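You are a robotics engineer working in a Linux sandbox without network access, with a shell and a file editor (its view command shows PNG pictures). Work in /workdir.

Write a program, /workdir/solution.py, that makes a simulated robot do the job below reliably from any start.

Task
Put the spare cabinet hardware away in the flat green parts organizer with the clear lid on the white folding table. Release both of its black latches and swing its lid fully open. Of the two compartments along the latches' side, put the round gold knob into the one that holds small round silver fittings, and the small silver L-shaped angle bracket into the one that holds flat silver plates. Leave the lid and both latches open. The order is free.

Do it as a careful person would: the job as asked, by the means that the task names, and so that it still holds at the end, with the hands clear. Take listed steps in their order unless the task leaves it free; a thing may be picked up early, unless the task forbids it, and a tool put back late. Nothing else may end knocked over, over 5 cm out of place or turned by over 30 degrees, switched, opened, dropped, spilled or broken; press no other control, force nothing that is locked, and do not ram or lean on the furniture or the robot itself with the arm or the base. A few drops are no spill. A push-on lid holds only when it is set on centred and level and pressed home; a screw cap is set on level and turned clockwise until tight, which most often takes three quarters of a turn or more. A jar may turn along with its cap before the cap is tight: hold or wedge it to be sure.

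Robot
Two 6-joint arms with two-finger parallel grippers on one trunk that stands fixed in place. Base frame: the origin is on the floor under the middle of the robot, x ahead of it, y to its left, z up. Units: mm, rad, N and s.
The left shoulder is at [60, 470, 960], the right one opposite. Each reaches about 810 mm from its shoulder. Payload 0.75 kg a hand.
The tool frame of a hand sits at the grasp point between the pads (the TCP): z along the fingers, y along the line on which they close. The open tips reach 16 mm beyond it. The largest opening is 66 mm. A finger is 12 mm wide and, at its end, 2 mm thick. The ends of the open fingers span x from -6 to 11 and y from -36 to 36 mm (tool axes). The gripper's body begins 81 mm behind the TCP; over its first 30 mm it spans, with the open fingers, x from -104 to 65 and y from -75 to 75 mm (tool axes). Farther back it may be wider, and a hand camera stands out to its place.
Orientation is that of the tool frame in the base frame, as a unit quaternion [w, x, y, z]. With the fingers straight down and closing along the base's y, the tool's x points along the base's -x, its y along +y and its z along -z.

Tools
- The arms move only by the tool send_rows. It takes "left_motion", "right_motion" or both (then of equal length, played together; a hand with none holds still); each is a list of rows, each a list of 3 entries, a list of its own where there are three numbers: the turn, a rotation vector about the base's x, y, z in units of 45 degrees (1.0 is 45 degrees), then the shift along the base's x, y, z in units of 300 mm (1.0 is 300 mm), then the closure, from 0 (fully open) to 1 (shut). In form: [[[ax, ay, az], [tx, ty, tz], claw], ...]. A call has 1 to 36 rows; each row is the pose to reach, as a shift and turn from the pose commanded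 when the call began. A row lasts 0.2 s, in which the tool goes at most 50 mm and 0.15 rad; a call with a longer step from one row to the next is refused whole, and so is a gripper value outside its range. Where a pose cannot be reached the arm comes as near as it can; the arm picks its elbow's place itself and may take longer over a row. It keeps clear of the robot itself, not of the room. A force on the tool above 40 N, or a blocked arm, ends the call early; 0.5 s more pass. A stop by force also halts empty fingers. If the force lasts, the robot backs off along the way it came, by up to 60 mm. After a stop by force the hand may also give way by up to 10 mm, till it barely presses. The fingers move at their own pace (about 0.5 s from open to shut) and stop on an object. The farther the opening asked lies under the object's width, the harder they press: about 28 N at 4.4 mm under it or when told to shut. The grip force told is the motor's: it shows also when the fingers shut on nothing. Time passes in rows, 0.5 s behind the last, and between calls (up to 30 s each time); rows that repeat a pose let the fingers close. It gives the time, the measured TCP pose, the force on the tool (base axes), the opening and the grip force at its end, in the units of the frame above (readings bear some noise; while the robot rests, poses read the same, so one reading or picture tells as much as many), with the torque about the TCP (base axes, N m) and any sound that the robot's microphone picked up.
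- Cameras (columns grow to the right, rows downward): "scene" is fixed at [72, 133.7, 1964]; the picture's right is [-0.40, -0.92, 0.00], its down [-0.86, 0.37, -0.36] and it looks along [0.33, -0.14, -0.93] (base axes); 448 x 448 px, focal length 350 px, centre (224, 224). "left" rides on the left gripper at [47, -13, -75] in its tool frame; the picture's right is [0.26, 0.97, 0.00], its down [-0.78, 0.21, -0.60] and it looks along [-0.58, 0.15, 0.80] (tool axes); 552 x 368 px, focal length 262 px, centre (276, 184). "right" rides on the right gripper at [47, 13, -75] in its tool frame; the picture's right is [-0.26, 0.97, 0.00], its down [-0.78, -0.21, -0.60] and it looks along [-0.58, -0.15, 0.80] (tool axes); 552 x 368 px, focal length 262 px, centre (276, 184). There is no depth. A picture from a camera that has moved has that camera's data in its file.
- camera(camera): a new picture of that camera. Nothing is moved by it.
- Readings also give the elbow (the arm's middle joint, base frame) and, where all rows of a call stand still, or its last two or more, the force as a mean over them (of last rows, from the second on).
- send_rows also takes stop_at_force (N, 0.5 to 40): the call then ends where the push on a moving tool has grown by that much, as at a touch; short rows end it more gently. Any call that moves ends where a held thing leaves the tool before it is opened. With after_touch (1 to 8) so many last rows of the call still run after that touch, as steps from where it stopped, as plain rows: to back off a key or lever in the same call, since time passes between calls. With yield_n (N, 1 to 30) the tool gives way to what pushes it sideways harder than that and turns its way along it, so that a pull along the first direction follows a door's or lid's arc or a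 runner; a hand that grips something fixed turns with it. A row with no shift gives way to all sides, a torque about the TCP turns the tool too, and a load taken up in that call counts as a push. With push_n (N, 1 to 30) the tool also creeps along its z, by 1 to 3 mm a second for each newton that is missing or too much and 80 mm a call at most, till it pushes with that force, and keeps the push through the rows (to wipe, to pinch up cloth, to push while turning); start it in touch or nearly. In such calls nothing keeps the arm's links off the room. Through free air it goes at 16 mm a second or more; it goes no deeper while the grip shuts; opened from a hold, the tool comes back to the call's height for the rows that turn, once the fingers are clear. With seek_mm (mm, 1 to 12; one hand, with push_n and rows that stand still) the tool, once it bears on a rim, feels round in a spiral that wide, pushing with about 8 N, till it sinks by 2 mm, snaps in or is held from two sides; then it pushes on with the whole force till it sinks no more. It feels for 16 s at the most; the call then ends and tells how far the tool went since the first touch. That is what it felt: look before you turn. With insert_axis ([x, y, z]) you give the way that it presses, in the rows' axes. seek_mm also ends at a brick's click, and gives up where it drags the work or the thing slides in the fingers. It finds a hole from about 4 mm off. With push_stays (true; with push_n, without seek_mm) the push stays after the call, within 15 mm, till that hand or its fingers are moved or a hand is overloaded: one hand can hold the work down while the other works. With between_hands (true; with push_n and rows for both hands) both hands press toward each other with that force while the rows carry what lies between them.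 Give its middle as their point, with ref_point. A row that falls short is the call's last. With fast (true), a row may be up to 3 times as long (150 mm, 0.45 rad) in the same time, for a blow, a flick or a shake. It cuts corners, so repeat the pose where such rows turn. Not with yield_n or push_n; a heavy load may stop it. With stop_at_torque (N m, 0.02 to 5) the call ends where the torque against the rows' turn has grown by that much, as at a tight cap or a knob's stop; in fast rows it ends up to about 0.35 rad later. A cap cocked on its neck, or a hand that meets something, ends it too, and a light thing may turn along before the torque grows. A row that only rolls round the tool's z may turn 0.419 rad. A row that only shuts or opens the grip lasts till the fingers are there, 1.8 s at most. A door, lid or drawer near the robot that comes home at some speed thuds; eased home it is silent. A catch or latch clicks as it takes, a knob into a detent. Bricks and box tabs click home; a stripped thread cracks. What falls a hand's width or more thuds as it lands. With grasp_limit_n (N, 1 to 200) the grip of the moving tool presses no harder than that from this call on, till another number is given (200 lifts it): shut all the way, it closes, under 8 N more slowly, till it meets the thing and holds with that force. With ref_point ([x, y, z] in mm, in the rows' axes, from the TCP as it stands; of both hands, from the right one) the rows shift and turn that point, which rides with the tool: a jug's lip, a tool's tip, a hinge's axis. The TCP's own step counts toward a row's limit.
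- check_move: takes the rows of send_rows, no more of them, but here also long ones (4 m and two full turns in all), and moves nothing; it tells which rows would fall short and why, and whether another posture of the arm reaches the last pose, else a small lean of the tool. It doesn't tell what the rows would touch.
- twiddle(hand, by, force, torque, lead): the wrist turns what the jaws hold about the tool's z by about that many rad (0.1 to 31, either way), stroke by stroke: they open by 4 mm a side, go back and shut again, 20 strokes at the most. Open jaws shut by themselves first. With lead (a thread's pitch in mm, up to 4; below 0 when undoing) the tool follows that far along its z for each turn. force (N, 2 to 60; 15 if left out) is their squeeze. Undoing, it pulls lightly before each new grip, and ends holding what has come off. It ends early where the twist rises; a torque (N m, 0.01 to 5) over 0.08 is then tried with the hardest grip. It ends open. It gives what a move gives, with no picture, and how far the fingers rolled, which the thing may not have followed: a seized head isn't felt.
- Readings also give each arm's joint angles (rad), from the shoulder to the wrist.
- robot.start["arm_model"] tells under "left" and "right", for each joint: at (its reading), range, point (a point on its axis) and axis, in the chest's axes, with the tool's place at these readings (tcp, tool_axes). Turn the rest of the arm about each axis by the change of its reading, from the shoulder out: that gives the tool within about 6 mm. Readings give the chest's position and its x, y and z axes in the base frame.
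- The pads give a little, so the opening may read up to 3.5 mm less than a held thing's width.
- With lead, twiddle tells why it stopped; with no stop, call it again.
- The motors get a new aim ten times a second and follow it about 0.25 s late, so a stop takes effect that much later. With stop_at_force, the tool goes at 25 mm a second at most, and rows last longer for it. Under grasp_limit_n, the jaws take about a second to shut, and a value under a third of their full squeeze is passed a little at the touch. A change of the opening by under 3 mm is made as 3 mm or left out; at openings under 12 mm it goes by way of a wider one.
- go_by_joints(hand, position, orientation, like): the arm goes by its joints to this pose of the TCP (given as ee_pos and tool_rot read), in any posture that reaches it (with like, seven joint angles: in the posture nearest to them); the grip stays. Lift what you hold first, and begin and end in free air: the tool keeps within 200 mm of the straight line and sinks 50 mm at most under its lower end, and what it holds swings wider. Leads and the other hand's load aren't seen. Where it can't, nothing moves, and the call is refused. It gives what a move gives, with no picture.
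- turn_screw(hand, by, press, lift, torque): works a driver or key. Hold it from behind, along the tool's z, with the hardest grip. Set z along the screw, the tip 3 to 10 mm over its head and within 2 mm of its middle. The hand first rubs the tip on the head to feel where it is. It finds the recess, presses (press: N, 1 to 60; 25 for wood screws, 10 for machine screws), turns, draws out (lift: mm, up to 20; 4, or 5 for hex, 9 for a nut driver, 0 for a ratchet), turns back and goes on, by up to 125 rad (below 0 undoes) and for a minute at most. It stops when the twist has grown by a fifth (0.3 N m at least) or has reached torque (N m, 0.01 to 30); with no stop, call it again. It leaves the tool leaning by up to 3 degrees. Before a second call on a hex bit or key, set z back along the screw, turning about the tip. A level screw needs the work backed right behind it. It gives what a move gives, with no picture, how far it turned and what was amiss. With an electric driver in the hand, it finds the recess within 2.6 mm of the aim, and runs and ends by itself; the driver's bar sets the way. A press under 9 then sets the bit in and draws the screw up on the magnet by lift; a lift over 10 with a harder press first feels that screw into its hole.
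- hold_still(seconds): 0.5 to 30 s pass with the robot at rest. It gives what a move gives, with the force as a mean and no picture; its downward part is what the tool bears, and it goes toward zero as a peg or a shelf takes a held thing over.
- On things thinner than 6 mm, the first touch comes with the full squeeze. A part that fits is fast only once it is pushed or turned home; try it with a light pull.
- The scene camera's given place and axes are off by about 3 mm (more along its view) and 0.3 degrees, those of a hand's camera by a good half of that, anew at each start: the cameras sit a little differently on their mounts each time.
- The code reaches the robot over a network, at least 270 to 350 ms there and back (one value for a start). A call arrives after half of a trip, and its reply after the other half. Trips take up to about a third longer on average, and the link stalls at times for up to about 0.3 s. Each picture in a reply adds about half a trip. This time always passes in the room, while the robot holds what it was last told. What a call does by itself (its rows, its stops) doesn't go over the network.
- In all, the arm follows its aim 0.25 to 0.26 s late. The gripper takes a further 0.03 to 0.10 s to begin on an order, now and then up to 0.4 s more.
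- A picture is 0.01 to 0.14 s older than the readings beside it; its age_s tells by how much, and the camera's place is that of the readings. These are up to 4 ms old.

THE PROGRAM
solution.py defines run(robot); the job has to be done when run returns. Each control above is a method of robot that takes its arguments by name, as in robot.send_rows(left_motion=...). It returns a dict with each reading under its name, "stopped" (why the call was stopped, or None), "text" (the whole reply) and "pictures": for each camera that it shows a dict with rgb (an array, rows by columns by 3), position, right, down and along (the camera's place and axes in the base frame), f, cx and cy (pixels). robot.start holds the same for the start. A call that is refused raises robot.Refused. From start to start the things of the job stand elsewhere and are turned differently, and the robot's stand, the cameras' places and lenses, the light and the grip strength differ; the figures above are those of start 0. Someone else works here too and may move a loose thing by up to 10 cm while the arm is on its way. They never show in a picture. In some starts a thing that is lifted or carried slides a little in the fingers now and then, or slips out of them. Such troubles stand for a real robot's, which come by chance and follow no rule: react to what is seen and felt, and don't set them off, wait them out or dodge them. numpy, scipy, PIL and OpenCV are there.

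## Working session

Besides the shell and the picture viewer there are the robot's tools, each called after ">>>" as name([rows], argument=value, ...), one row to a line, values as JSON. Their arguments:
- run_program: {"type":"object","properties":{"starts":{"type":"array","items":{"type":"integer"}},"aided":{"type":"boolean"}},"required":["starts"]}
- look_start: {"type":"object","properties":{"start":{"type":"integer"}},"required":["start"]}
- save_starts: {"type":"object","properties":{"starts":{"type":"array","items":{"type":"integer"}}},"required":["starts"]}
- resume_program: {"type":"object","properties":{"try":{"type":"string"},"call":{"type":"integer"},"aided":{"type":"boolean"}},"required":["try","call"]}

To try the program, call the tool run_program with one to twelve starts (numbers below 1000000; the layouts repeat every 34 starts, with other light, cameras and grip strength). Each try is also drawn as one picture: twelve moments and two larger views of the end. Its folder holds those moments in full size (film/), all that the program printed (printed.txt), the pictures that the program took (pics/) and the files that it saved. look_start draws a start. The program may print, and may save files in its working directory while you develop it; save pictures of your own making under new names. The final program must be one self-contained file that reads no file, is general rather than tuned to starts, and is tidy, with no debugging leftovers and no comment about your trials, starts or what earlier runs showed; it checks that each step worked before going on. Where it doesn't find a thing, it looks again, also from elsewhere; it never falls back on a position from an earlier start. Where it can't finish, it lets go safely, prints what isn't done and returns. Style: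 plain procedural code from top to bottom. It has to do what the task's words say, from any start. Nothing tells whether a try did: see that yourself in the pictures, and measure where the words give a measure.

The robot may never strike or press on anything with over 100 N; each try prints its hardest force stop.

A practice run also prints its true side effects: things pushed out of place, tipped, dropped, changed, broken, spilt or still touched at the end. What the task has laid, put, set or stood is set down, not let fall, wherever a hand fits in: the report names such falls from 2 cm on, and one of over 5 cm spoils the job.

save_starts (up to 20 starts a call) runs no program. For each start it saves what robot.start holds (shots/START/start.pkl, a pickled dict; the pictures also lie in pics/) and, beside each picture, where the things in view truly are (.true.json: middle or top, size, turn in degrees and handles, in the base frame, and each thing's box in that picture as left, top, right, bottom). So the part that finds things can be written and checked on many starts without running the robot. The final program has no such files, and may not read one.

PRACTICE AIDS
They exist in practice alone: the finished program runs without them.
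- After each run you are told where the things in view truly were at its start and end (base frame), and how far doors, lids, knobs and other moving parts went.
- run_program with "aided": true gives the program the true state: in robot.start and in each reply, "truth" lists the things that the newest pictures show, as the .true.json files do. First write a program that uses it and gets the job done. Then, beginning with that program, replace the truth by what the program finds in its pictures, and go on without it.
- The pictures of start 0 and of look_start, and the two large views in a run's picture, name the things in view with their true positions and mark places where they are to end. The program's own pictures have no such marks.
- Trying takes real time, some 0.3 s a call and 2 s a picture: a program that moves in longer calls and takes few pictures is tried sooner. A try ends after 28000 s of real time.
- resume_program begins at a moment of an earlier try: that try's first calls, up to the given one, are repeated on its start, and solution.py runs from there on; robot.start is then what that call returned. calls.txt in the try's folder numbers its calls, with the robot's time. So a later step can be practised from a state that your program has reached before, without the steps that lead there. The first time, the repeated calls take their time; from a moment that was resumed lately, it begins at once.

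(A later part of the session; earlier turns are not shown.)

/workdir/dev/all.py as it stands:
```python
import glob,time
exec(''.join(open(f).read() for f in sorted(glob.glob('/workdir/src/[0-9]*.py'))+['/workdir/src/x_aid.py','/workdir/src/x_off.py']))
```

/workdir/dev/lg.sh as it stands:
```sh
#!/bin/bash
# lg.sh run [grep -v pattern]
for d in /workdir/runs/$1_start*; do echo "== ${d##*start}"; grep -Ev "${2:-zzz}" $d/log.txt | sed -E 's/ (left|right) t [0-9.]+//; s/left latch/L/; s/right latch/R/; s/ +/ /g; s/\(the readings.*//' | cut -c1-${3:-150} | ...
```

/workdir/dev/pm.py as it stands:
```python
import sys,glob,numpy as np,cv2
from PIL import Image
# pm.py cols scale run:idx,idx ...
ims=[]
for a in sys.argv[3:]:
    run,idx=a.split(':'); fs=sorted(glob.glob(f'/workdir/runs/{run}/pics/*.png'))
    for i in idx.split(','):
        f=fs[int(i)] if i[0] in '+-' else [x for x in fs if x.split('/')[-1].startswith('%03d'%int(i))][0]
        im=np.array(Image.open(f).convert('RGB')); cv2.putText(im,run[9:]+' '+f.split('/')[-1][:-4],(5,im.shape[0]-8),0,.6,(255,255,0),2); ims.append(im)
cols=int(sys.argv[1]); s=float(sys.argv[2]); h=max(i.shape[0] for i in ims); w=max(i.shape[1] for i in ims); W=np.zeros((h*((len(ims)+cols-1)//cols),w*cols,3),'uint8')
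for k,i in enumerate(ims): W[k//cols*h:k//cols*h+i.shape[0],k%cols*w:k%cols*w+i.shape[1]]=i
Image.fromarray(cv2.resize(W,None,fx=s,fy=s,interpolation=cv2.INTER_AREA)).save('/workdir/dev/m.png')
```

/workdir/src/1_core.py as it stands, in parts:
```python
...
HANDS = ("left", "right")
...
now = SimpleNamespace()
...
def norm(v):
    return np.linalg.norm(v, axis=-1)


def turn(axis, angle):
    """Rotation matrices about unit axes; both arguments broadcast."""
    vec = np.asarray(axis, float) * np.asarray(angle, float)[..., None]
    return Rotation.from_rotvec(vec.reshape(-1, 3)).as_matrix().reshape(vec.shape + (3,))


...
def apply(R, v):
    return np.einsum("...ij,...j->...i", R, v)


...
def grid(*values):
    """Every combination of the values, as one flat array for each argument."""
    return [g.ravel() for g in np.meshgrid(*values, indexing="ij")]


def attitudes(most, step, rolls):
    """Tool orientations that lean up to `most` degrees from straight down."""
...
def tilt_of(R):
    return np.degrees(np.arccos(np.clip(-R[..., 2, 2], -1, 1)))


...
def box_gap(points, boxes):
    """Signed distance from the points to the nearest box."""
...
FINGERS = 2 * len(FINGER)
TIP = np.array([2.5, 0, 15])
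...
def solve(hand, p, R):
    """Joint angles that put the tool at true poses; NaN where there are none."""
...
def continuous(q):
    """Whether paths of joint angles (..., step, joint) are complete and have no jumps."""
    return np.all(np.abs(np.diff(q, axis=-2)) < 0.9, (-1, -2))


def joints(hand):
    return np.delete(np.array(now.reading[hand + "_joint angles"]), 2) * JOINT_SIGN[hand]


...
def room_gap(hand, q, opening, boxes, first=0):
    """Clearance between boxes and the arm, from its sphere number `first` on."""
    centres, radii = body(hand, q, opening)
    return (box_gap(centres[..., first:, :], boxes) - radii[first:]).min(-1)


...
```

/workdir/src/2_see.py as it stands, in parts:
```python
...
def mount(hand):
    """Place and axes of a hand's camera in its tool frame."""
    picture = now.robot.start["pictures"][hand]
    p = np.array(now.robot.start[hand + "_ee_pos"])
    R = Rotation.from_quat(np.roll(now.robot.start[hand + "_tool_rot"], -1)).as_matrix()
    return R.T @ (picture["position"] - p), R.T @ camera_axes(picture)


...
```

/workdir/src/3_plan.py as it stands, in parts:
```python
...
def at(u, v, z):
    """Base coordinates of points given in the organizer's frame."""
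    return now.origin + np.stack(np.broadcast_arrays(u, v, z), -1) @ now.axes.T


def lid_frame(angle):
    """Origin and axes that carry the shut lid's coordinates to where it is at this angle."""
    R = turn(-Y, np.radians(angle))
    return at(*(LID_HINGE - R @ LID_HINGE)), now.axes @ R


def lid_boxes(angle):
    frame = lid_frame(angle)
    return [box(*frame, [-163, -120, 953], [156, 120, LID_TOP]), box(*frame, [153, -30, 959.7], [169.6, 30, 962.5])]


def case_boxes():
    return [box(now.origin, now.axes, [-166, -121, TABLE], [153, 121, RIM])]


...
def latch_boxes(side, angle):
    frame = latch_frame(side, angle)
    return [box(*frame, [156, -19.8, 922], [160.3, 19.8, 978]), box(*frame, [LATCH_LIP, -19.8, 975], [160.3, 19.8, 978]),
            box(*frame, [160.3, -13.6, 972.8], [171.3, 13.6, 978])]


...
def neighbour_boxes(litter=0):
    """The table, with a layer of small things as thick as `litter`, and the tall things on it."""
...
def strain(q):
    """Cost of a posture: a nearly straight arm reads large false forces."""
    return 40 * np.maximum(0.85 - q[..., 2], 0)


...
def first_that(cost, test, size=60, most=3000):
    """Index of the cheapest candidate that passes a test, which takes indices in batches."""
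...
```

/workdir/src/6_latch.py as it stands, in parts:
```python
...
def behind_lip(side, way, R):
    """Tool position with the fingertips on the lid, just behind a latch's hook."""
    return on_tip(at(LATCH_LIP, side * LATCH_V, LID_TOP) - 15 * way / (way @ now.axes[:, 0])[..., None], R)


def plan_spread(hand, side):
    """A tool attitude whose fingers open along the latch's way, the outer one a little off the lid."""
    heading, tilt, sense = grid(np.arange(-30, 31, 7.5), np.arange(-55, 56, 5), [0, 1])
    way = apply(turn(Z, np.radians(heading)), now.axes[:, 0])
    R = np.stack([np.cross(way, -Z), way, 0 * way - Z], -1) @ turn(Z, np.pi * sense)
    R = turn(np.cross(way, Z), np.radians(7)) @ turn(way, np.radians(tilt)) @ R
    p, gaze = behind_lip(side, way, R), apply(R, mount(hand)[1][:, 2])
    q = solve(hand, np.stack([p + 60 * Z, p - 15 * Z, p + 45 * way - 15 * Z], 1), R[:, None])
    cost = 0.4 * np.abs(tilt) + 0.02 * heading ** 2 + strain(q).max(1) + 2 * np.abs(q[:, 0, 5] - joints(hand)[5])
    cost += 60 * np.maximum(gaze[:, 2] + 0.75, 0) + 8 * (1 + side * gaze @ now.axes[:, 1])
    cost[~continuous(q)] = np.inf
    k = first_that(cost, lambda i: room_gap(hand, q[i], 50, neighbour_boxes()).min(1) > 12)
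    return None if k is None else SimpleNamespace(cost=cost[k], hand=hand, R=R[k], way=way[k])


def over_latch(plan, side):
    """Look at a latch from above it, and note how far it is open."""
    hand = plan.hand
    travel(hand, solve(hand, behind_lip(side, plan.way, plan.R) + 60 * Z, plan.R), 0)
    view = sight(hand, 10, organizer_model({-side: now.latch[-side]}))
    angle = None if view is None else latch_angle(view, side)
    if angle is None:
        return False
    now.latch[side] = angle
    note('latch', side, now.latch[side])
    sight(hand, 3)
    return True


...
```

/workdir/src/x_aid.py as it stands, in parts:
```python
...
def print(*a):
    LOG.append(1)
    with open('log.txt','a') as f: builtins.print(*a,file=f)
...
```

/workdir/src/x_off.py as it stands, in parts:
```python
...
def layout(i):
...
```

```bash
cd /workdir; dev/lg.sh 020 'sight|organizer'
```

```text
== 1

side 1 left cost 18 tilt 12 heading -8
 angles 1 1.00 [0.96, 0.98, 0.35, 0.18, 0.15]
 latch 1 2.50
set 7.4 tip [131.1 64.3 983.4] F [-13.0, 22.1, -8.5] w 13.3 
pressed 5.8 tip [128.2 62.2 977.6] F [3.9, -9.7, 24.9] w 12.2 
lean 6.5 tip [128.7 62.7 978.4] F [-11.5, 17.4, 10.5] w 12.9  | L 0 R 0 lid -0 moved [0. 0.] 0.0
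open 6.1 tip [130.5 61.7 978.7] F [7.2, -19.3, 30.2] w 20.4  | L 0 R 0 lid -0 moved [-1.1 0.7] 0.6
open 5.9 tip [136.6 60.2 978.8] F [7.7, -19.9, 29.7] w 36.6  | L 0 R 17 lid -0 moved [-2.1 0.7] 0.6
open 5.0 tip [142.2 59.1 979.6] F [9.2, -20.3, 28.2] w 48.5  | L 0 R 27 lid -0 moved [-2.1 0.7] 0.6
 angles 1 0.22 [0.37, 0.47, 0.51, 0.62, 0.75, 0.92, 1.0, 1.0, 0.74, 0.4]
 latch 1 30.00
flat tip [207.1 64.1 937.5] F [9.1, -14.0, 2.6] w 0.0  | L 0 R 60 lid -0 moved [-5.1 -0. ] 0.6
 angles 1 0.17 [1.0, 0.99, 0.87, 0.64, 0.42, 0.32, 0.23, 0.15, 0.07, -0.0]
 latch 1 60.00
side -1 left cost 29 tilt 36 heading -7
 angles -1 1.00 [0.99, 0.87, 0.36, 0.3, 0.24]
 latch -1 0.00
set 6.3 tip [126.9 -64.6 986.9] F [-0.5, -0.2, -7.8] w 13.3 
pressed 3.5 tip [124.2 -64.8 976.3] F [7.9, -15.3, 13.5] w 12.6 
lean 6.8 tip [123.9 -64.7 977.3] F [-11.1, 13.8, 8.7] w 13.3  | L 0 R 60 lid -0 moved [-6.2 -2.6] 0.0
open 6.4 tip [126.9 -68.1 977.5] F [7.8, -17.2, 24.6] w 25.9  | L 0 R 60 lid -0 moved [-8.2 -2.4] 0.0
open 5.4 tip [132.5 -69.5 978.3] F [10.1, -18.8, 23.5] w 36.6  | L 12 R 60 lid -0 moved [-9.2 -2.4] 0.0
open 4.9 tip [138.3 -70.3 976.9] F [10.7, -19.3, 24.3] w 48.8  | L 24 R 60 lid -0 moved [-9.2 -2.4] 0.0
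 angles -1 0.29 [0.2, 0.36, 0.51, 0.67, 0.69]
 latch -1 10.00
set 7.2 tip [131. -64.8 985.1] F [-2.1, 3.0, -9.5] w 12.9 
pressed 4.6 tip [128.7 -65.1 976.7] F [7.5, -14.8, 13.1] w 12.2  | L 25 R 60 lid -0 moved [-4.3 -2.1] 0.6
open 3.7 tip [131.5 -67.4 976.5] F [7.9, -15.0, 20.7] w 25.5  | L 25 R 60 lid -0 moved [-7.3 -3.5] 0.0
open 3.2 tip [136.3 -69.2 977.2] F [9.9, -17.6, 22.3] w 37.0  | L 25 R 60 lid -0 moved [-7.3 -3.5] 0.0
open 3.0 tip [141.5 -70.6 977.4] F [13.5, -20.7, 23.9] w 48.8  | L 30 R 60 lid -0 moved [-8.3 -4.4] 0.0
 angles -1 0.32 [0.35, 0.35, 0.43, 0.47, 0.5]
 latch -1 10.00
== 13

side 1 right cost 41 tilt 55 heading -15
 angles 1 0.06 [0.0, 0.0, 0.0, 0.02, 0.03, 0.09, 0.11, 0.15, 0.11, 0.2]
 latch 1 15.00
set 6.0 tip [126.9 66.5 999.3] F [-13.1, -3.3, 33.5] w 13.2 
pressed 6.2 tip [129. 66.4 997.4] F [-21.4, -15.6, 21.9] w 13.2  | L 0 R 0 lid -0 moved [0. 0.] 0.0
open 5.0 tip [131.8 65.8 998. ] F [11.9, 20.0, 32.8] w 26.4  | L 0 R 0 lid -0 moved [0. 0.] 0.0
open 3.4 tip [135.9 63.8 997.8] F [15.2, 24.8, 26.2] w 37.4  | L 0 R 0 lid -0 moved [0. 0.] 0.0
open 5.7 tip [143.9 63.9 998.2] F [14.4, 20.6, 22.6] w 48.4  | L 0 R 0 lid -0 moved [ 9.3 -2.2] 1.1
 angles 1 0.00 [0.14, 0.16, 0.16, 0.32, 0.5, 0.6, 0.59, 0.43, 0.29, 0.47]
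 latch 1 35.00
flat tip [ 180.9 60.9 1002.8] F [-10.6, -9.8, -3.5] w 0.0 stopped in row 5 (right hand): the force on the tool passed its limit at 42 N  | L 0 R 0 lid -0 moved [27.9 -9.7] 3.4
 angles 1 0.00 [0.09, 0.25, 0.42, 0.57, 0.62, 0.54, 0.45, 0.3, 0.26, 0.34]
 latch 1 40.00
side -1 right cost 32 tilt 36 heading -23
 angles -1 0.92 [0.79, 0.81, 0.28, 0.25, 0.22]
 latch -1 2.50
set 7.1 tip [128.5 -59. 982. ] F [10.3, 15.0, 3.3] w 13.4 
pressed 4.9 tip [129.2 -58.3 974.3] F [2.9, 10.8, 19.3] w 12.5 
lean 6.6 tip [129.5 -58.5 974.3] F [-10.2, -11.5, 12.9] w 13.2  | L 0 R 0 lid -0 moved [27.9 -8.7] 3.4
open 5.9 tip [131.8 -56. 975.4] F [11.6, 16.4, 24.9] w 24.6  | L 0 R 0 lid -0 moved [24.6 -5.7] 4.6
open 5.7 tip [135.4 -59.3 976.1] F [13.6, 20.6, 24.9] w 34.5  | L 0 R 0 lid -0 moved [ 29.8 -10.2] 5.7
open 5.3 tip [140.3 -62.7 976.9] F [13.0, 20.9, 24.9] w 48.0  | L 0 R 0 lid -0 moved [ 35.8 -12.6] 6.9
 angles -1 0.93 [0.71, 0.7, 0.3, 0.37, 0.37]
 latch -1 0.00
set 7.3 tip [127.4 -57.3 982. ] F [-11.7, -15.4, -5.6] w 13.2 
pressed 5.9 tip [124.4 -55.6 976.4] F [2.7, 6.3, 21.5] w 12.1 
lean 4.0 tip [124.7 -54.6 975.6] F [1.6, 6.5, 21.8] w 11.9 
lean 4.9 tip [124.5 -55. 976.3] F [-11.2, -12.9, 12.6] w 12.8  | L 0 R 0 lid -0 moved [ 39.9 -13.4] 6.9
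open 4.4 tip [127.2 -53.6 976.2] F [10.5, 13.3, 25.8] w 25.3  | L 0 R 0 lid -0 moved [ 35.6 -11. ] 7.4
open 3.9 tip [128.7 -56.7 977.3] F [13.9, 20.1, 24.3] w 34.3  | L 0 R 0 lid -0 moved [ 37.6 -12.3] 8.0
open 3.7 tip [133.5 -60.4 977.8] F [11.8, 18.8, 24.8] w 45.3  | L 0 R 0 lid -0 moved [ 45.2 -16.3] 10.3
 angles -1 0.85 [0.84, 0.86, 0.33, 0.34, 0.25]
 latch -1 2.50
== 19

side 1 left cost 5 tilt 7 heading -0
 angles 1 1.00 [0.96, 0.97, 0.33, 0.3, 0.26]
 latch 1 2.50
set 6.7 tip [129.3 65.6 983.1] F [-0.7, -1.6, -8.0] w 13.3 
pressed 3.9 tip [128.3 64.3 975.8] F [8.1, -12.9, 18.5] w 12.9 
lean 7.3 tip [128.5 64.3 976. ] F [-7.2, 10.0, 10.1] w 13.6 
lean 6.5 tip [128.2 64.1 976. ] F [4.9, -11.6, 29.2] w 12.6  | L 0 R 0 lid -0 moved [0. 0.] 0.0
open 5.9 tip [131.8 63.8 975.9] F [7.3, -13.7, 22.5] w 21.7  | L 0 R 0 lid -0 moved [-1. 0.] 0.0
open 5.7 tip [138.5 63.2 977.2] F [9.3, -15.9, 25.7] w 36.8  | L 0 R 16 lid -0 moved [-1. 0.] 0.0
open 4.8 tip [143.9 63.3 977.7] F [9.2, -16.0, 25.2] w 48.3  | L 0 R 28 lid -0 moved [-1. 0.] 0.0
 angles 1 0.29 [0.28, 0.32, 0.34, 0.37, 0.36]
 latch 1 7.50
set 6.7 tip [128.8 64.3 985.1] F [-1.1, 0.8, -9.0] w 13.3 
pressed 4.3 tip [128.4 63.5 974.4] F [8.6, -12.8, 18.3] w 12.9 
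lean 4.4 tip [128.6 63.4 975. ] F [-6.6, 10.2, 7.2] w 13.3  | L 0 R 29 lid -0 moved [-1. 0.] 0.0
open 4.7 tip [132.1 62.9 975.2] F [8.6, -14.0, 24.8] w 25.5  | L 0 R 29 lid -0 moved [-3. -1.] 0.0
open 4.3 tip [137.9 62.8 975.5] F [9.1, -14.1, 24.0] w 37.4  | L 0 R 29 lid -0 moved [-3. -1.] 0.0
open 3.6 tip [143.7 62.8 974.9] F [10.2, -16.0, 23.6] w 47.9  | L 0 R 31 lid -0 moved [-3. -1.] 0.0
 angles 1 0.36 [0.5, 0.52, 0.54, 0.45, 0.34]
 latch 1 5.00
side -1 left cost 23 tilt 26 heading 0
 angles -1 1.00 [0.93, 0.91, 0.33, 0.26, 0.24]
 latch -1 0.00
set 6.9 tip [129.5 -65.7 983.3] F [-2.3, 1.5, -8.6] w 12.6 
pressed 4.8 tip [129.1 -66.7 979.5] F [5.0, -11.1, 17.2] w 12.2 
lean 6.7 tip [129.4 -66.6 979.1] F [-10.1, 12.8, 7.9] w 12.6  | L 0 R 33 lid -0 moved [-2. -1.] 0.0
open 6.3 tip [131. -68.4 980.6] F [8.6, -17.3, 24.0] w 22.0  | L 0 R 33 lid -0 moved [-4. -2.6] -0.6
open 5.4 tip [136.3 -68.5 981.6] F [10.3, -17.3, 23.1] w 37.1  | L 16 R 33 lid -0 moved [-4. -2.6] -0.6
open 5.0 tip [142.7 -68.6 981.3] F [9.0, -18.4, 24.1] w 48.6  | L 27 R 33 lid -0 moved [-4. -2.6] -0.6
 angles -1 0.29 [0.33, 0.3, 0.44, 0.48, 0.5]
 latch -1 10.00
set 6.9 tip [130. -65.9 981.2] F [0.5, 0.8, -8.6] w 12.6 
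pressed 4.6 tip [129.2 -66.3 979.6] F [5.9, -12.1, 18.0] w 12.2  | L 27 R 33 lid -0 moved [-2. -2.] 0.0
open 4.0 tip [133.5 -69. 979.9] F [9.3, -14.7, 19.5] w 25.5  | L 27 R 33 lid -0 moved [-4. -3.6] -0.6
open 3.7 tip [137.7 -69.2 980.3] F [11.0, -17.9, 20.7] w 37.1  | L 27 R 33 lid -0 moved [-5. -2.6] -0.6
open 3.4 tip [143.9 -69.6 980.5] F [11.0, -16.8, 22.9] w 48.3  | L 32 R 33 lid -0 moved [-6. -2.6] -0.6
 angles -1 0.38 [0.34, 0.39, 0.46, 0.47, 0.49]
 latch -1 10.00
== 2

side 1 right cost 26 tilt 26 heading 7
 angles 1 1.00 [0.99, 0.98, 0.31, 0.27, 0.19]
 latch 1 0.00
set 7.1 tip [130.3 65.9 981.9] F [5.1, 15.3, 7.2] w 12.9 
pressed 9.3 tip [131. 65. 981.7] F [2.9, 12.8, 18.0] w 12.7 
lean 6.5 tip [131.3 65.6 981.9] F [-9.4, -12.9, 10.8] w 12.2  | L 0 R 0 lid -0 moved [1. 0.1] 0.0
open 6.8 tip [136.6 64.8 983.1] F [-14.0, -18.4, 15.7] w 25.4  | L 0 R 6 lid -0 moved [0. 0.] 0.0
open 6.2 tip [142.6 64. 982.8] F [-14.9, -22.3, 18.0] w 37.0  | L 0 R 19 lid -0 moved [0. 0.] 0.0
open 5.1 tip [148.7 63.9 983.6] F [-15.5, -23.8, 19.5] w 48.5  | L 0 R 29 lid -0 moved [ 1. -1.5] -0.6
 angles 1 0.50 [0.42, 0.44, 0.41, 0.41, 0.41]
 latch 1 2.50
set 7.4 tip [128.6 63.4 983. ] F [-8.1, -17.5, -1.8] w 13.0 
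pressed 8.8 tip [131.6 61.8 983.5] F [3.2, 8.7, 20.6] w 13.4 
lean 5.6 tip [131.5 62.2 983.2] F [-10.4, -17.5, 12.7] w 12.9 
lean 4.9 tip [131.8 62.1 983.3] F [-11.8, -20.4, 16.3] w 13.2  | L 0 R 30 lid -0 moved [ 2.9 -2.8] -1.1
open 4.6 tip [137.8 62.5 983.4] F [-14.1, -21.8, 17.1] w 26.3  | L 0 R 30 lid -0 moved [ 3. -1.2] -0.6
open 4.6 tip [144.3 61.9 983.4] F [-15.2, -25.7, 18.3] w 38.0  | L 0 R 30 lid -0 moved [ 2.9 -2.8] -1.1
open 3.7 tip [150.9 61.7 983.3] F [-16.4, -25.7, 19.8] w 48.6  | L 0 R 31 lid -0 moved [ 3.9 -2.7] -1.1
 angles 1 0.51 [0.45, 0.5, 0.59, 0.6, 0.57]
 latch 1 7.50
side -1 right cost 36 tilt 50 heading 15
 angles -1 0.97 [1.0, 1.0, 0.61, 0.42, 0.37]
 latch -1 0.00
set 7.9 tip [125.5 -72. 991.3] F [2.5, -2.8, 21.1] w 12.7 
pressed 8.2 tip [125.3 -72.3 990.2] F [0.6, -4.7, 20.4] w 12.7 
lean 6.5 tip [123.3 -72.9 989.5] F [-4.5, -11.6, 16.7] w 12.7  | L 0 R 36 lid -0 moved [ 3.9 -2.7] -1.1
open 4.1 tip [126.7 -71.6 989.2] F [-10.6, -20.6, 20.1] w 25.7  | L 0 R 36 lid -0 moved [ 3.9 -2.7] -1.1
open 4.0 tip [130.3 -71.4 989.2] F [-16.0, -24.9, 22.4] w 37.0  | L 0 R 36 lid -0 moved [ 6.9 -3.9] -1.7
open 5.4 tip [137.9 -71.3 990.8] F [-13.0, -23.8, 18.6] w 47.9  | L 0 R 36 lid -0 moved [12.5 -2.8] -2.3
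 angles -1 0.96 [1.0, 0.87, 0.33, 0.25, 0.25]
 latch -1 0.00
set 7.3 tip [128.9 -70.3 992.4] F [-12.8, -16.5, 20.3] w 12.7 
pressed 7.2 tip [128.7 -70.1 990.6] F [-11.3, -16.5, 19.2] w 12.7 
lean 4.7 tip [127.9 -71.1 990.8] F [-17.5, -23.6, 18.0] w 12.7  | L 0 R 36 lid -0 moved [15.3 -3.1] -2.8
open 4.2 tip [131.2 -73.2 992. ] F [-17.8, -25.9, 17.9] w 26.3  | L 0 R 36 lid -0 moved [19.3 -2.8] -2.9
open 3.9 tip [136.9 -73. 991.9] F [-15.6, -25.1, 17.6] w 37.2  | L 0 R 36 lid -0 moved [23.2 -4. ] -3.5
open 3.7 tip [142.4 -73.5 991.7] F [-7.1, -16.9, 22.0] w 48.1  | L 0 R 36 lid -0 moved [27.5 -3.5] -4.6
 angles -1 1.00 [0.98, 0.72, 0.3, 0.24, 0.18]
 latch -1 0.00
== 25

side 1 right cost 5 tilt 7 heading 0
 angles 1 0.76 [0.42, 0.33, 0.15, 0.07, 0.17]
 latch 1 0.00
set 6.9 tip [130. 65.1 978.9] F [-7.5, -11.4, -4.8] w 13.2 
pressed 6.0 tip [128.5 63.5 976.8] F [-0.8, -3.2, 18.5] w 12.4  | L 0 R 0 lid -0 moved [0. 0.] 0.0
open 6.2 tip [131.6 62.3 978.3] F [7.6, 5.0, 22.9] w 22.1  | L 0 R 0 lid -0 moved [-2. -1.] 0.0
open 5.8 tip [138.1 61.8 978.8] F [7.7, 3.9, 23.6] w 37.0  | L 0 R 16 lid -0 moved [-2. -1.] 0.0
open 5.3 tip [143.2 62. 979.2] F [9.9, 6.2, 22.2] w 47.8  | L 0 R 22 lid -0 moved [-3. -1.1] 0.0
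 angles 1 0.23 [0.11, 0.11, 0.12, 0.15, 0.22, 0.28, 0.35, 0.62, 0.52, 0.24]
 latch 1 25.00
flat tip [210.3 65. 937.7] F [-0.6, 0.7, 11.4] w 0.0  | L 0 R 60 lid -0 moved [-10.9 -2.6] 0.6
 angles 1 0.13 [0.59, 0.51, 0.38, 0.33, 0.3, 0.3, 0.2, 0.2, 0.17, 0.07]
 latch 1 60.00
side -1 right cost 10 tilt 7 heading -0
 angles -1 1.00 [0.37, 0.36, 0.13, 0.0, 0.03]
 latch -1 0.00
set 6.8 tip [128.4 -64.7 980.2] F [11.5, 17.9, 7.5] w 13.0 
pressed 5.6 tip [128. -65.5 980.6] F [7.4, 9.9, 20.9] w 12.7 
lean 6.5 tip [128.6 -65.5 980.4] F [-3.1, -9.2, 11.5] w 13.0  | L 0 R 60 lid -0 moved [-10.9 -2.6] 0.6
open 6.9 tip [133.3 -66.2 981.4] F [8.7, 10.0, 24.2] w 25.4  | L 8 R 60 lid -0 moved [-11.9 -2.6] 0.6
open 5.9 tip [139.3 -66. 981.1] F [9.9, 11.0, 23.3] w 37.3  | L 21 R 60 lid -0 moved [-11.9 -2.6] 0.6
open 5.0 tip [144.7 -65.7 981.7] F [10.5, 12.0, 23.3] w 48.3  | L 28 R 60 lid -0 moved [-11.9 -2.6] 0.6
 angles -1 0.53 [0.38, 0.41, 0.44, 0.47, 0.48]
 latch -1 10.00
set 7.2 tip [129.5 -63.9 979.6] F [10.0, 14.6, 8.6] w 12.4 
pressed 5.9 tip [128.4 -63.8 980.3] F [6.0, 6.7, 21.5] w 12.2 
lean 3.9 tip [128.8 -64.4 979.6] F [0.2, 1.9, 19.2] w 12.2 
lean 5.4 tip [129.1 -64. 980. ] F [-5.9, -13.0, 13.3] w 12.4  | L 28 R 60 lid -0 moved [-9.9 -2.6] 0.6
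open 5.4 tip [133.4 -65.9 980.4] F [6.6, 7.3, 22.7] w 25.9  | L 28 R 60 lid -0 moved [-12.9 -2.6] 0.6
open 4.2 tip [139. -65.8 980.6] F [7.3, 11.0, 21.9] w 37.5  | L 28 R 60 lid -0 moved [-12.9 -2.6] 0.6
open 3.7 tip [144.1 -65.7 980.4] F [9.2, 12.5, 24.4] w 48.3  | L 32 R 60 lid -0 moved [-12.9 -3.6] 0.6
 angles -1 0.50 [0.48, 0.55, 0.55, 0.48, 0.37]
 latch -1 2.50
== 9

side 1 left cost 27 tilt 31 heading -8
 angles 1 1.00 [0.98, 0.83, 0.45, 0.39, 0.33]
 latch 1 0.00
set 6.4 tip [127. 67. 988.3] F [0.4, -1.1, -6.6] w 13.0 
pressed 4.1 tip [126.6 67.6 972.7] F [3.5, -16.0, 12.2] w 12.5 
lean 6.8 tip [127.1 67.3 973. ] F [-9.7, 14.0, 9.3] w 12.8  | L 0 R 0 lid -0 moved [0. 0.] 0.0
open 6.0 tip [128.4 66.1 973.4] F [6.4, -21.5, 22.9] w 21.5  | L 0 R 0 lid -0 moved [-1. 0.1] 0.0
open 5.4 tip [134.5 66.1 974.1] F [8.5, -22.4, 22.7] w 38.6  | L 0 R 10 lid -0 moved [3.5 0.4] -1.1
open 4.8 tip [140.9 66.4 973.9] F [7.9, -22.2, 21.5] w 49.0  | L 0 R 21 lid -0 moved [4.6 1.2] -1.1
 angles 1 0.28 [0.33, 0.67, 0.72, 0.78, 0.76]
 latch 1 7.50
set 6.8 tip [129.1 63.9 983.9] F [0.4, -2.4, -6.5] w 13.3 
pressed 4.0 tip [127.3 63.6 973.5] F [2.1, -14.1, 13.3] w 12.5 
lean 4.3 tip [127.3 63.9 972.7] F [-8.4, 12.9, 8.5] w 13.3 
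lean 4.6 tip [126.7 63.4 973.2] F [-12.1, 17.0, 15.8] w 12.5  | L 0 R 21 lid -0 moved [9.3 4.9] -1.8
open 4.6 tip [129.8 60.8 973.2] F [2.4, -13.7, 22.1] w 26.1  | L 0 R 21 lid -0 moved [4.9 0.8] -2.3
open 4.2 tip [135.2 60.6 973.6] F [6.0, -19.6, 23.7] w 38.0  | L 0 R 21 lid -0 moved [ 4.7 -0.1] -2.3
open 3.6 tip [141. 60.6 974.5] F [7.4, -21.2, 22.5] w 49.3  | L 0 R 32 lid -0 moved [ 4.7 -0.1] -2.3
 angles 1 0.26 [0.42, 0.48, 0.59, 0.63, 0.63]
 latch 1 10.00
side -1 left cost 32 tilt 50 heading -7
 angles -1 1.00 [0.98, 0.98, 0.5, 0.34, 0.28]
 latch -1 0.00
set 6.8 tip [128.2 -62.4 984.4] F [-4.3, 7.7, -5.5] w 12.5 
pressed 4.9 tip [125.7 -62.9 986. ] F [5.7, -9.9, 19.3] w 12.5 
lean 6.2 tip [125.9 -62.3 987. ] F [-7.1, 12.0, 12.7] w 12.5  | L 0 R 32 lid -0 moved [9.7 5.1] -3.5
open 5.5 tip [127.2 -62.3 989.1] F [10.3, -18.3, 24.4] w 25.8  | L 0 R 32 lid -0 moved [9.7 5.1] -3.5
open 4.5 tip [131.2 -60.8 989.7] F [11.4, -20.1, 23.2] w 37.4  | L 0 R 32 lid -0 moved [12. 6.8] -3.5
open 5.3 tip [136.9 -60.4 989.6] F [10.0, -21.2, 24.3] w 48.4  | L 0 R 32 lid -0 moved [16.6 9.4] -5.2
 angles -1 1.00 [0.98, 0.94, 0.34, 0.32, 0.26]
 latch -1 0.00
set 8.0 tip [131.8 -66.1 983. ] F [-2.9, 2.7, -7.4] w 12.8 
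pressed 6.0 tip [131.4 -66.7 987.3] F [4.7, -11.6, 19.9] w 12.8 
lean 4.7 tip [130.4 -66.8 988.8] F [3.3, -8.8, 19.7] w 12.8  | L 0 R 32 lid -0 moved [22.4 13.9] -6.9
open 2.3 tip [133.4 -66.1 989.8] F [6.2, -11.6, 19.5] w 26.1  | L 0 R 32 lid -0 moved [22.4 13.9] -6.9
open 2.4 tip [137.6 -66.2 989.9] F [10.4, -20.3, 21.2] w 37.1  | L 0 R 32 lid -0 moved [23.6 15.7] -6.9
open 3.2 tip [142.1 -65.4 989.4] F [10.6, -18.1, 20.3] w 47.8  | L 0 R 32 lid -0 moved [27.9 17.9] -8.1
 angles -1 1.00 [0.96, 0.97, 0.37, 0.29, 0.25]
 latch -1 2.50
```

```bash
cd /workdir; grep -E "sight|side" runs/020_start13/log.txt | cut -c1-120; ls runs/020_start13/pics/*.png | sed 's/.*\///' | tr '\n' ' '; python dev/pm.py 3 0.8 020_start13:+3,+4,+9,+14,+15,+17,+19,+20 020_start2:+10
```

```text
side 1 right cost 41 tilt 55 heading -15
    sight right 0.89 [-0.1 -0.1 -0.2  0.8 -1.2  0.5  0.1  0.1 -0.1 -0.  -0.   0. ]
    sight right 0.78 [-0.1  0.4  0.3  0.2  0.1 -0.  -0.1 -0.1 -0.3  0.4  0.7  0. ]
    sight right 0.51 [-0.   0.2  0.1  0.1  0.   0.  -0.  -0.  -0.1  0.   0.  -0. ]
    sight right 0.77 [ 0.1  0.1 -0.   0.2 -0.1  0.1  0.1  0.2 -0.  -0.4 -1.3  0.4]
    sight right 0.60 [-0.   0.1  0.   0.1  0.1 -0.1  0.   0.   0.  -0.1 -0.   0. ]
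    sight right 0.74 [ 0.1 -0.1 -0.2  0.  -0.1  0.2  0.1  0.2  0.1 -0.6 -1.2  0.6]
    sight right 0.60 [-0.   0.   0.   0.   0.1  0.   0.   0.  -0.  -0.1 -0.1  0.1]
side -1 right cost 32 tilt 36 heading -23
    sight right 0.89 [ 0.   0.6  0.4  0.4  0.4 -0.4  0.   0.  -0.3 -0.  -0.3  0. ]
    sight right 0.70 [-0.   0.1  0.1  0.1  0.1  0.   0.  -0.  -0.1 -0.   0.   0. ]
    sight right 0.90 [ 0.  -0.1 -0.2 -0.2 -0.2  0.3  0.1  0.2  0.1 -0.7 -1.1  1.1]
    sight right 0.85 [ 0.1 -0.  -0.  -0.2  0.1 -0.1  0.   0.1  0.1 -0.  -0.3  0.1]
    sight right 0.90 [-0.   0.1  0.  -0.   0.   0.2  0.1  0.1 -0.1 -0.5 -0.9  1.4]
    sight right 0.79 [ 0.   0.1  0.  -0.1 -0.   0.   0.   0.1 -0.  -0.1 -0.2  0.1]
000_left.png 000_right.png 000_scene.png 004_right.png 007_right.png 008_right.png 014_right.png 016_right.png 019_right.png 021_right.png 027_right.png 028_right.png 034_right.png 039_right.png 040_right.png 042_right.png 044_right.png 049_right.png 051_right.png 053_right.png 056_right.png 062_right.png 063_right.png 072_right.png 074_right.png 076_right.png 079_right.png 085_right.png 086_right.png 
```

View /workdir/dev/m.png

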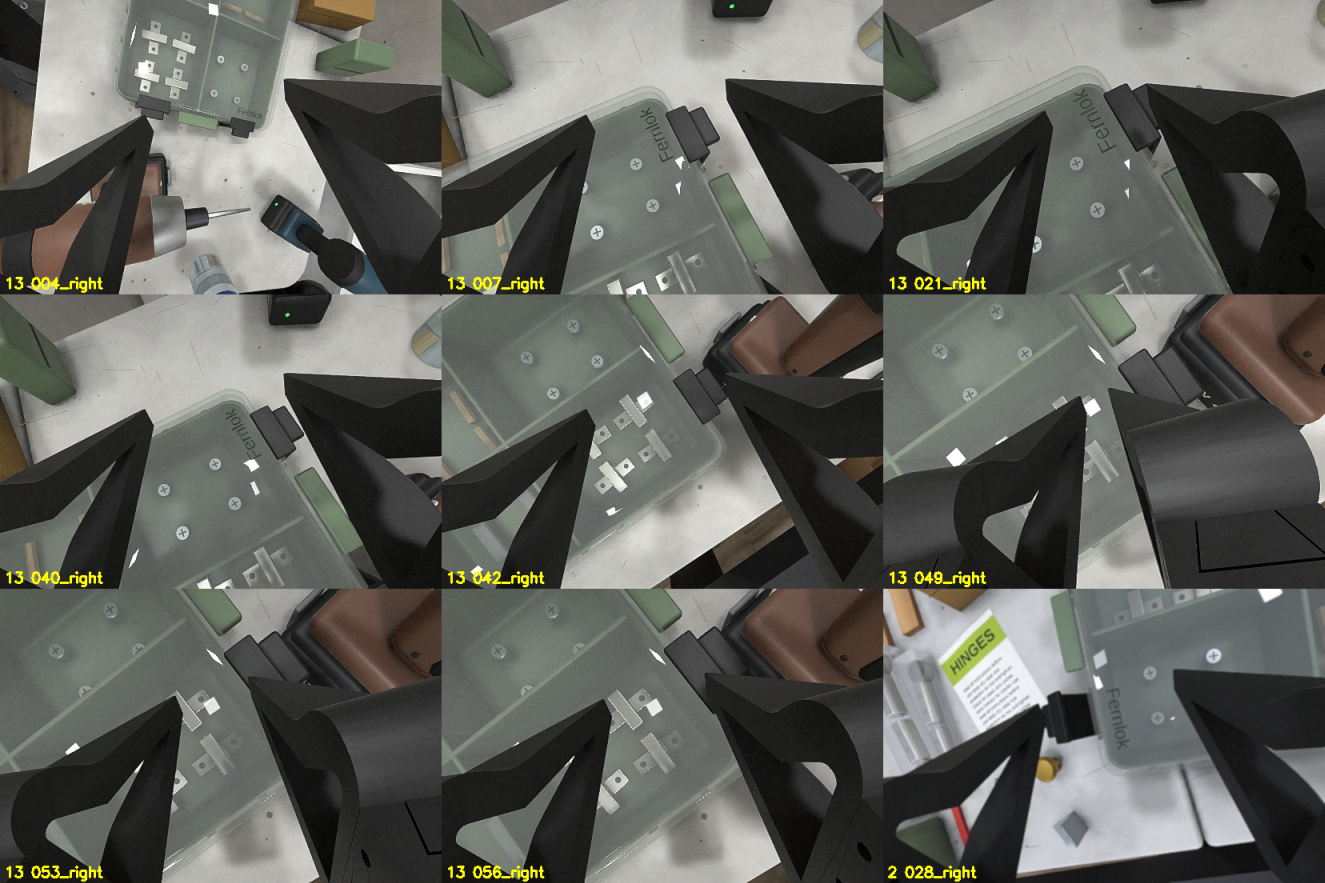

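```bash
cd /workdir; python - <<'E'
s=open('src/6_latch.py').read()
a=s.index('def plan_spread'); b=s.index('def over_latch')
s=s[:a]+'''def plan_spread(hand, side):
    """A tool attitude whose fingers open along the latch's way, the outer one a little off the lid."""
    heading, tilt, sense = grid(np.arange(-12, 13, 4), np.arange(-40, 41, 5), [0, 1])
    way = apply(turn(Z, np.radians(heading)), now.axes[:, 0])
    R = np.stack([np.cross(way, -Z), way, 0 * way - Z], -1) @ turn(Z, np.pi * sense)
    R = turn(np.cross(way, Z), np.radians(7)) @ turn(way, np.radians(tilt)) @ R
    p, gaze = behind_lip(side, way, R), apply(R, mount(hand)[1][:, 2])
    q = solve(hand, np.stack([p + 60 * Z, p - 15 * Z, p + 45 * way - 15 * Z], 1), R[:, None])
    cost = 0.012 * tilt ** 2 + 0.06 * heading ** 2 + strain(q).max(1) + np.abs(q[:, 0, 5] - joints(hand)[5])
    cost += 60 * np.maximum(gaze[:, 2] + 0.75, 0) + 4 * (1 + side * gaze @ now.axes[:, 1])
    cost[~continuous(q)] = np.inf
    k = first_that(cost, lambda i: room_gap(hand, q[i], 50, neighbour_boxes()).min(1) > 14)
    return None if k is None else SimpleNamespace(cost=cost[k], hand=hand, R=R[k], way=way[k])


'''+s[b:]
open('src/6_latch.py','w').write(s)
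s=open('src/3_plan.py').read()
s+='''

def best_of(plans):
    return min((plan for plan in plans if plan is not None), key=lambda plan: plan.cost, default=None)
'''
open('src/3_plan.py','w').write(s)
E
cat > src/7_lid.py <<'E'


# ---------------------------------------------------------------- the lid

def on_lid(points, angles):
    """Where points (..., 3) of the shut lid are at each of the angles, as (..., angle, 3)."""
    return np.stack([origin + points @ axes.T for origin, axes in map(lid_frame, angles)], -2)


def plan_lift(hand):
    """A way to put the shut fingertips under the lid's tab and raise it."""
    R = attitudes(90, 7.5, 8)
    R = R[(R[:, :, 2] @ now.axes[:, 0] < -0.3) & (tilt_of(R) > 55)]
    k, v = grid(range(len(R)), [-12, 0, 12])
    R, ahead = R[k], R[k, :, 2] @ now.axes
    slope = ahead[:, 2] / ahead[:, 0]
    under = at(157, v, 948 - 13 * slope)
    arc = on_lid(np.stack([0 * v + 157, v, 952 - 6 * slope], -1), np.arange(5, 36, 6))
    before = under - 45 * R[:, :, 2]
    tips = np.concatenate([np.stack([before + 50 * Z, before, under], 1), arc], 1)
    q = solve(hand, tips - apply(R, TIP)[:, None], R[:, None])
    cost = 25 * slope ** 2 + 15 * (1 + ahead[:, 0]) + 0.2 * np.abs(v) + strain(q).max(1)
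    cost += np.abs(q[:, 0, 5] - joints(hand)[5]) + 10 * np.maximum(apply(R, mount(hand)[1][:, 2])[:, 2] + 0.3, 0)
    cost[~continuous(q) | (slope > 0.75)] = np.inf
    latches = latch_boxes(-1, 60) + latch_boxes(1, 60)
    k = first_that(cost, lambda i: (room_gap(hand, q[i], 0, neighbour_boxes(45), FINGERS).min(1) > 6)
                   & (room_gap(hand, q[i], 0, neighbour_boxes()).min(1) > 14)
                   & (room_gap(hand, q[i, :3], 0, latches).min(1) > 5)
                   & (room_gap(hand, q[i, :3], 0, case_boxes() + lid_boxes(0), FINGERS).min(1) > 6))
    return None if k is None else SimpleNamespace(cost=cost[k], hand=hand, R=R[k], v=v[k], slope=slope[k], path=q[k])


def plan_swing(hand, last):
    """A way to push the partly open lid on from inside with the shut fingertips, up to the angle `last`."""
    angles = np.linspace(now.lid - 9, last, 9)
    R = attitudes(120, 15, 6)
    k, u, v, share = grid(range(len(R)), [70, 120], [-85, 0, 85], [0, 0.5, 1])
    keep = tilt_of(R)[k] > 40
    k, u, v, share = k[keep], u[keep], v[keep], share[keep]
    R = turn(-now.axes[:, 1], np.radians(share[:, None] * (angles - last))) @ R[k, None]
    into = (R[..., 2] * np.array([lid_frame(angle)[1][:, 2] for angle in angles])).sum(-1)
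    keep = into.min(1) > -0.05
    R, u, v, into = R[keep], u[keep], v[keep], into[keep]
    tips = on_lid(np.stack([u, v, 0 * u + 950], -1), angles)
    tips = np.concatenate([tips[:, :1] - 60 * R[:, :1, :, 2], tips], 1)
    R = np.concatenate([R[:, :1], R], 1)
    q = solve(hand, tips - apply(R, TIP), R)
    cost = 0.2 * (120 - u) + 0.05 * np.abs(v) + strain(q).max(1) + 3 * norm(np.diff(q, axis=1)).sum(1)
    cost += 2 * norm(q[:, 0] - joints(hand)) + 0.1 * np.maximum(150 - (tips - 215 * R[..., 2])[..., 0].min(1), 0)
    cost[~continuous(q)] = np.inf

    def clear(i):
        gap = room_gap(hand, q[i], 0, neighbour_boxes(45) + case_boxes()).min(1) - 15
        gap = np.minimum(gap, room_gap(hand, q[i, :2], 0, lid_boxes(now.lid)).min(1) - 20)
        for step, angle in enumerate(angles):
            gap = np.minimum(gap, room_gap(hand, q[i, step + 1], 0, lid_boxes(angle), FINGERS) - 10)
        return gap > 0

    k = first_that(cost, clear, most=1200)
    return None if k is None else SimpleNamespace(cost=cost[k], hand=hand, path=q[k], u=u[k], v=v[k], into=into[k], R=R[k])
E
cat > dev/p1.py <<'E'
exec(open('/workdir/dev/all.py').read())
import sys
for i in range(34):
    r=layout(i); t=time.time(); out='%2d'%i
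    for side in (1,-1):
        p=best_of(plan_spread(h,side) for h in HANDS); out+='  L%+d '%side+('%s %2.0f t%2.0f'%(p.hand[0],p.cost,tilt_of(p.R)) if p else '   --   ')
    t1=time.time(); p=best_of(plan_lift(h) for h in HANDS); out+='  lift '+('%s %2.0f s%.2f hd%3.0f'%(p.hand[0],p.cost,p.slope,np.degrees(np.arctan2(p.R[:,2]@now.axes[:,1],-p.R[:,2]@now.axes[:,0]))) if p else '     --        ')
    now.lid=33; t2=time.time(); p=best_of(plan_swing(h,113) for h in HANDS); out+='  swing '+('%s %2.0f u%d v%d into %.1f %.1f'%(p.hand[0],p.cost,p.u,p.v,p.into[0],p.into[-1]) if p else '--')
    pts=on_lid(np.stack(grid(np.arange(-160,170,10.),np.arange(-120,121,10.),[975]),-1),[105])
    print(out,' drv gap %.0f'%box_gap(pts,neighbour_boxes()[1:]).min(),'t %.2f %.2f %.2f'%(t1-t,t2-t1,time.time()-t2))
E
python dev/p1.py
```

```text
 0  L+1 l 14 t26  L-1 l 33 t41  lift l 17 s0.60 hd-15  swing r 19 u120 v85 into 0.6 0.0  drv gap -9 t 0.01 0.47 0.20
 1  L+1 l 11 t17  L-1 l 22 t36  lift l 14 s0.58 hd -9  swing r 21 u120 v85 into 0.1 0.1  drv gap -27 t 0.02 0.46 0.19
 2  L+1 r 19 t31  L-1 r 44 t41  lift l 26 s0.61 hd-20  swing r 16 u120 v85 into 0.4 0.4  drv gap -16 t 0.01 0.35 0.17
 3  L+1 r 45 t36  L-1 r 34 t31  lift      --          swing --  drv gap 10 t 0.01 0.02 0.12
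 4  L+1    --     L-1 l 14 t21  lift      --          swing l 17 u120 v-85 into 0.1 0.1  drv gap 190 t 0.01 0.70 0.19
 5  L+1 r 20 t31  L-1    --     lift l 14 s0.59 hd-10  swing r 17 u120 v85 into 0.5 0.5  drv gap 19 t 0.01 0.34 0.19
 6  L+1 l  4 t 7  L-1 l  2 t 7  lift l  0 s0.00 hd  1  swing l 20 u120 v-85 into 0.1 0.3  drv gap 211 t 0.02 0.08 0.11
 7  L+1 r 37 t41  L-1 r  6 t 9  lift      --          swing l 17 u120 v-85 into 0.2 0.2  drv gap 201 t 0.01 0.59 0.11
 8  L+1    --     L-1 r  8 t 9  lift      --          swing l 17 u120 v-85 into 0.2 0.2  drv gap 217 t 0.02 0.65 0.11
 9  L+1 l 22 t36  L-1 l 44 t41  lift l 14 s0.58 hd -6  swing r 16 u120 v85 into 0.4 0.4  drv gap 7 t 0.01 0.37 0.14
10  L+1 r  3 t 7  L-1 r  4 t 7  lift r  0 s0.00 hd  6  swing r 19 u120 v0 into 0.3 0.7  drv gap 162 t 0.01 0.11 0.12
11  L+1 r 18 t31  L-1 r  4 t 7  lift      --          swing l 21 u120 v-85 into 0.1 0.1  drv gap 193 t 0.02 0.68 0.17
12  L+1 l  5 t 7  L-1 l  2 t 7  lift l  0 s0.00 hd  4  swing l 17 u120 v-85 into 0.0 0.1  drv gap 142 t 0.02 0.08 0.11
13  L+1    --     L-1 r 18 t26  lift      --          swing l 17 u120 v-85 into 0.1 0.1  drv gap 216 t 0.01 0.51 0.11
14  L+1 l  6 t 9  L-1 l 20 t31  lift l 18 s0.61 hd-18  swing r 21 u120 v85 into 0.4 0.4  drv gap 27 t 0.01 0.50 0.15
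15  L+1 r  2 t 7  L-1 r  7 t12  lift r  0 s0.00 hd -8  swing r 21 u120 v0 into 0.6 0.8  drv gap 68 t 0.02 0.08 0.13
16  L+1 l 21 t31  L-1 l 49 t41  lift l 14 s0.58 hd -9  swing r 15 u120 v85 into 0.0 0.1  drv gap 12 t 0.01 0.33 0.12
17  L+1 r 12 t21  L-1    --     lift l 15 s0.58 hd  7  swing r 12 u120 v0 into 0.3 0.6  drv gap -12 t 0.01 0.56 0.13
18  L+1 l  5 t 9  L-1 l  2 t 7  lift l  0 s-0.00 hd  5  swing l 17 u120 v0 into 0.6 0.8  drv gap 202 t 0.02 0.08 0.13
19  L+1 l  3 t 7  L-1 l 13 t26  lift l 15 s0.59 hd-13  swing r 23 u120 v85 into 0.1 0.1  drv gap 1 t 0.02 0.49 0.19
20  L+1 r  2 t 7  L-1 r  4 t 7  lift r  0 s0.00 hd  1  swing r 20 u120 v85 into 0.2 0.5  drv gap 168 t 0.02 0.18 0.11
21  L+1 l 16 t26  L-1 l 42 t41  lift l 18 s0.60 hd-17  swing r 16 u120 v85 into 0.3 0.1  drv gap -6 t 0.01 0.42 0.11
22  L+1    --     L-1 r 18 t26  lift      --          swing l 28 u70 v-85 into 0.2 0.2  drv gap 232 t 0.02 0.49 0.16
23  L+1 r  2 t 7  L-1 r  4 t 7  lift r  0 s0.00 hd  6  swing r 19 u120 v85 into 0.2 0.5  drv gap 198 t 0.02 0.28 0.14
24  L+1    --     L-1 r 29 t41  lift      --          swing l 17 u120 v-85 into 0.2 0.2  drv gap 224 t 0.02 0.49 0.11
25  L+1 r  2 t 7  L-1 r  4 t 7  lift r  0 s0.00 hd -1  swing r 20 u120 v85 into 0.2 0.4  drv gap 193 t 0.02 0.08 0.13
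26  L+1    --     L-1    --     lift      --          swing --  drv gap 223 t 0.01 0.27 0.46
27  L+1 l 10 t17  L-1 l 27 t41  lift l 15 s0.59 hd-13  swing r 16 u120 v85 into 0.2 -0.0  drv gap 10 t 0.01 0.43 0.11
28  L+1    --     L-1 r 21 t31  lift      --          swing l 16 u120 v-85 into 0.2 -0.0  drv gap 245 t 0.01 0.45 0.11
29  L+1 l  6 t 9  L-1 l 14 t26  lift l 14 s0.58 hd  4  swing r 21 u120 v85 into 0.2 0.2  drv gap -3 t 0.02 0.53 0.23
30  L+1 l 12 t17  L-1 l 24 t36  lift l 14 s0.58 hd -2  swing r 17 u120 v85 into 0.1 0.1  drv gap 3 t 0.01 0.46 0.15
31  L+1 l 13 t21  L-1 l 36 t41  lift l 18 s0.61 hd-20  swing r 16 u120 v85 into 0.3 0.1  drv gap -25 t 0.01 0.39 0.12
32  L+1 l  8 t 9  L-1 l 19 t31  lift l 14 s0.58 hd -9  swing r 18 u120 v85 into 0.1 0.1  drv gap -2 t 0.02 0.50 0.15
33  L+1 r  2 t 7  L-1 r  4 t 7  lift r  0 s0.00 hd -1  swing r 21 u120 v85 into -0.0 0.6  drv gap 139 t 0.02 0.09 0.18
```

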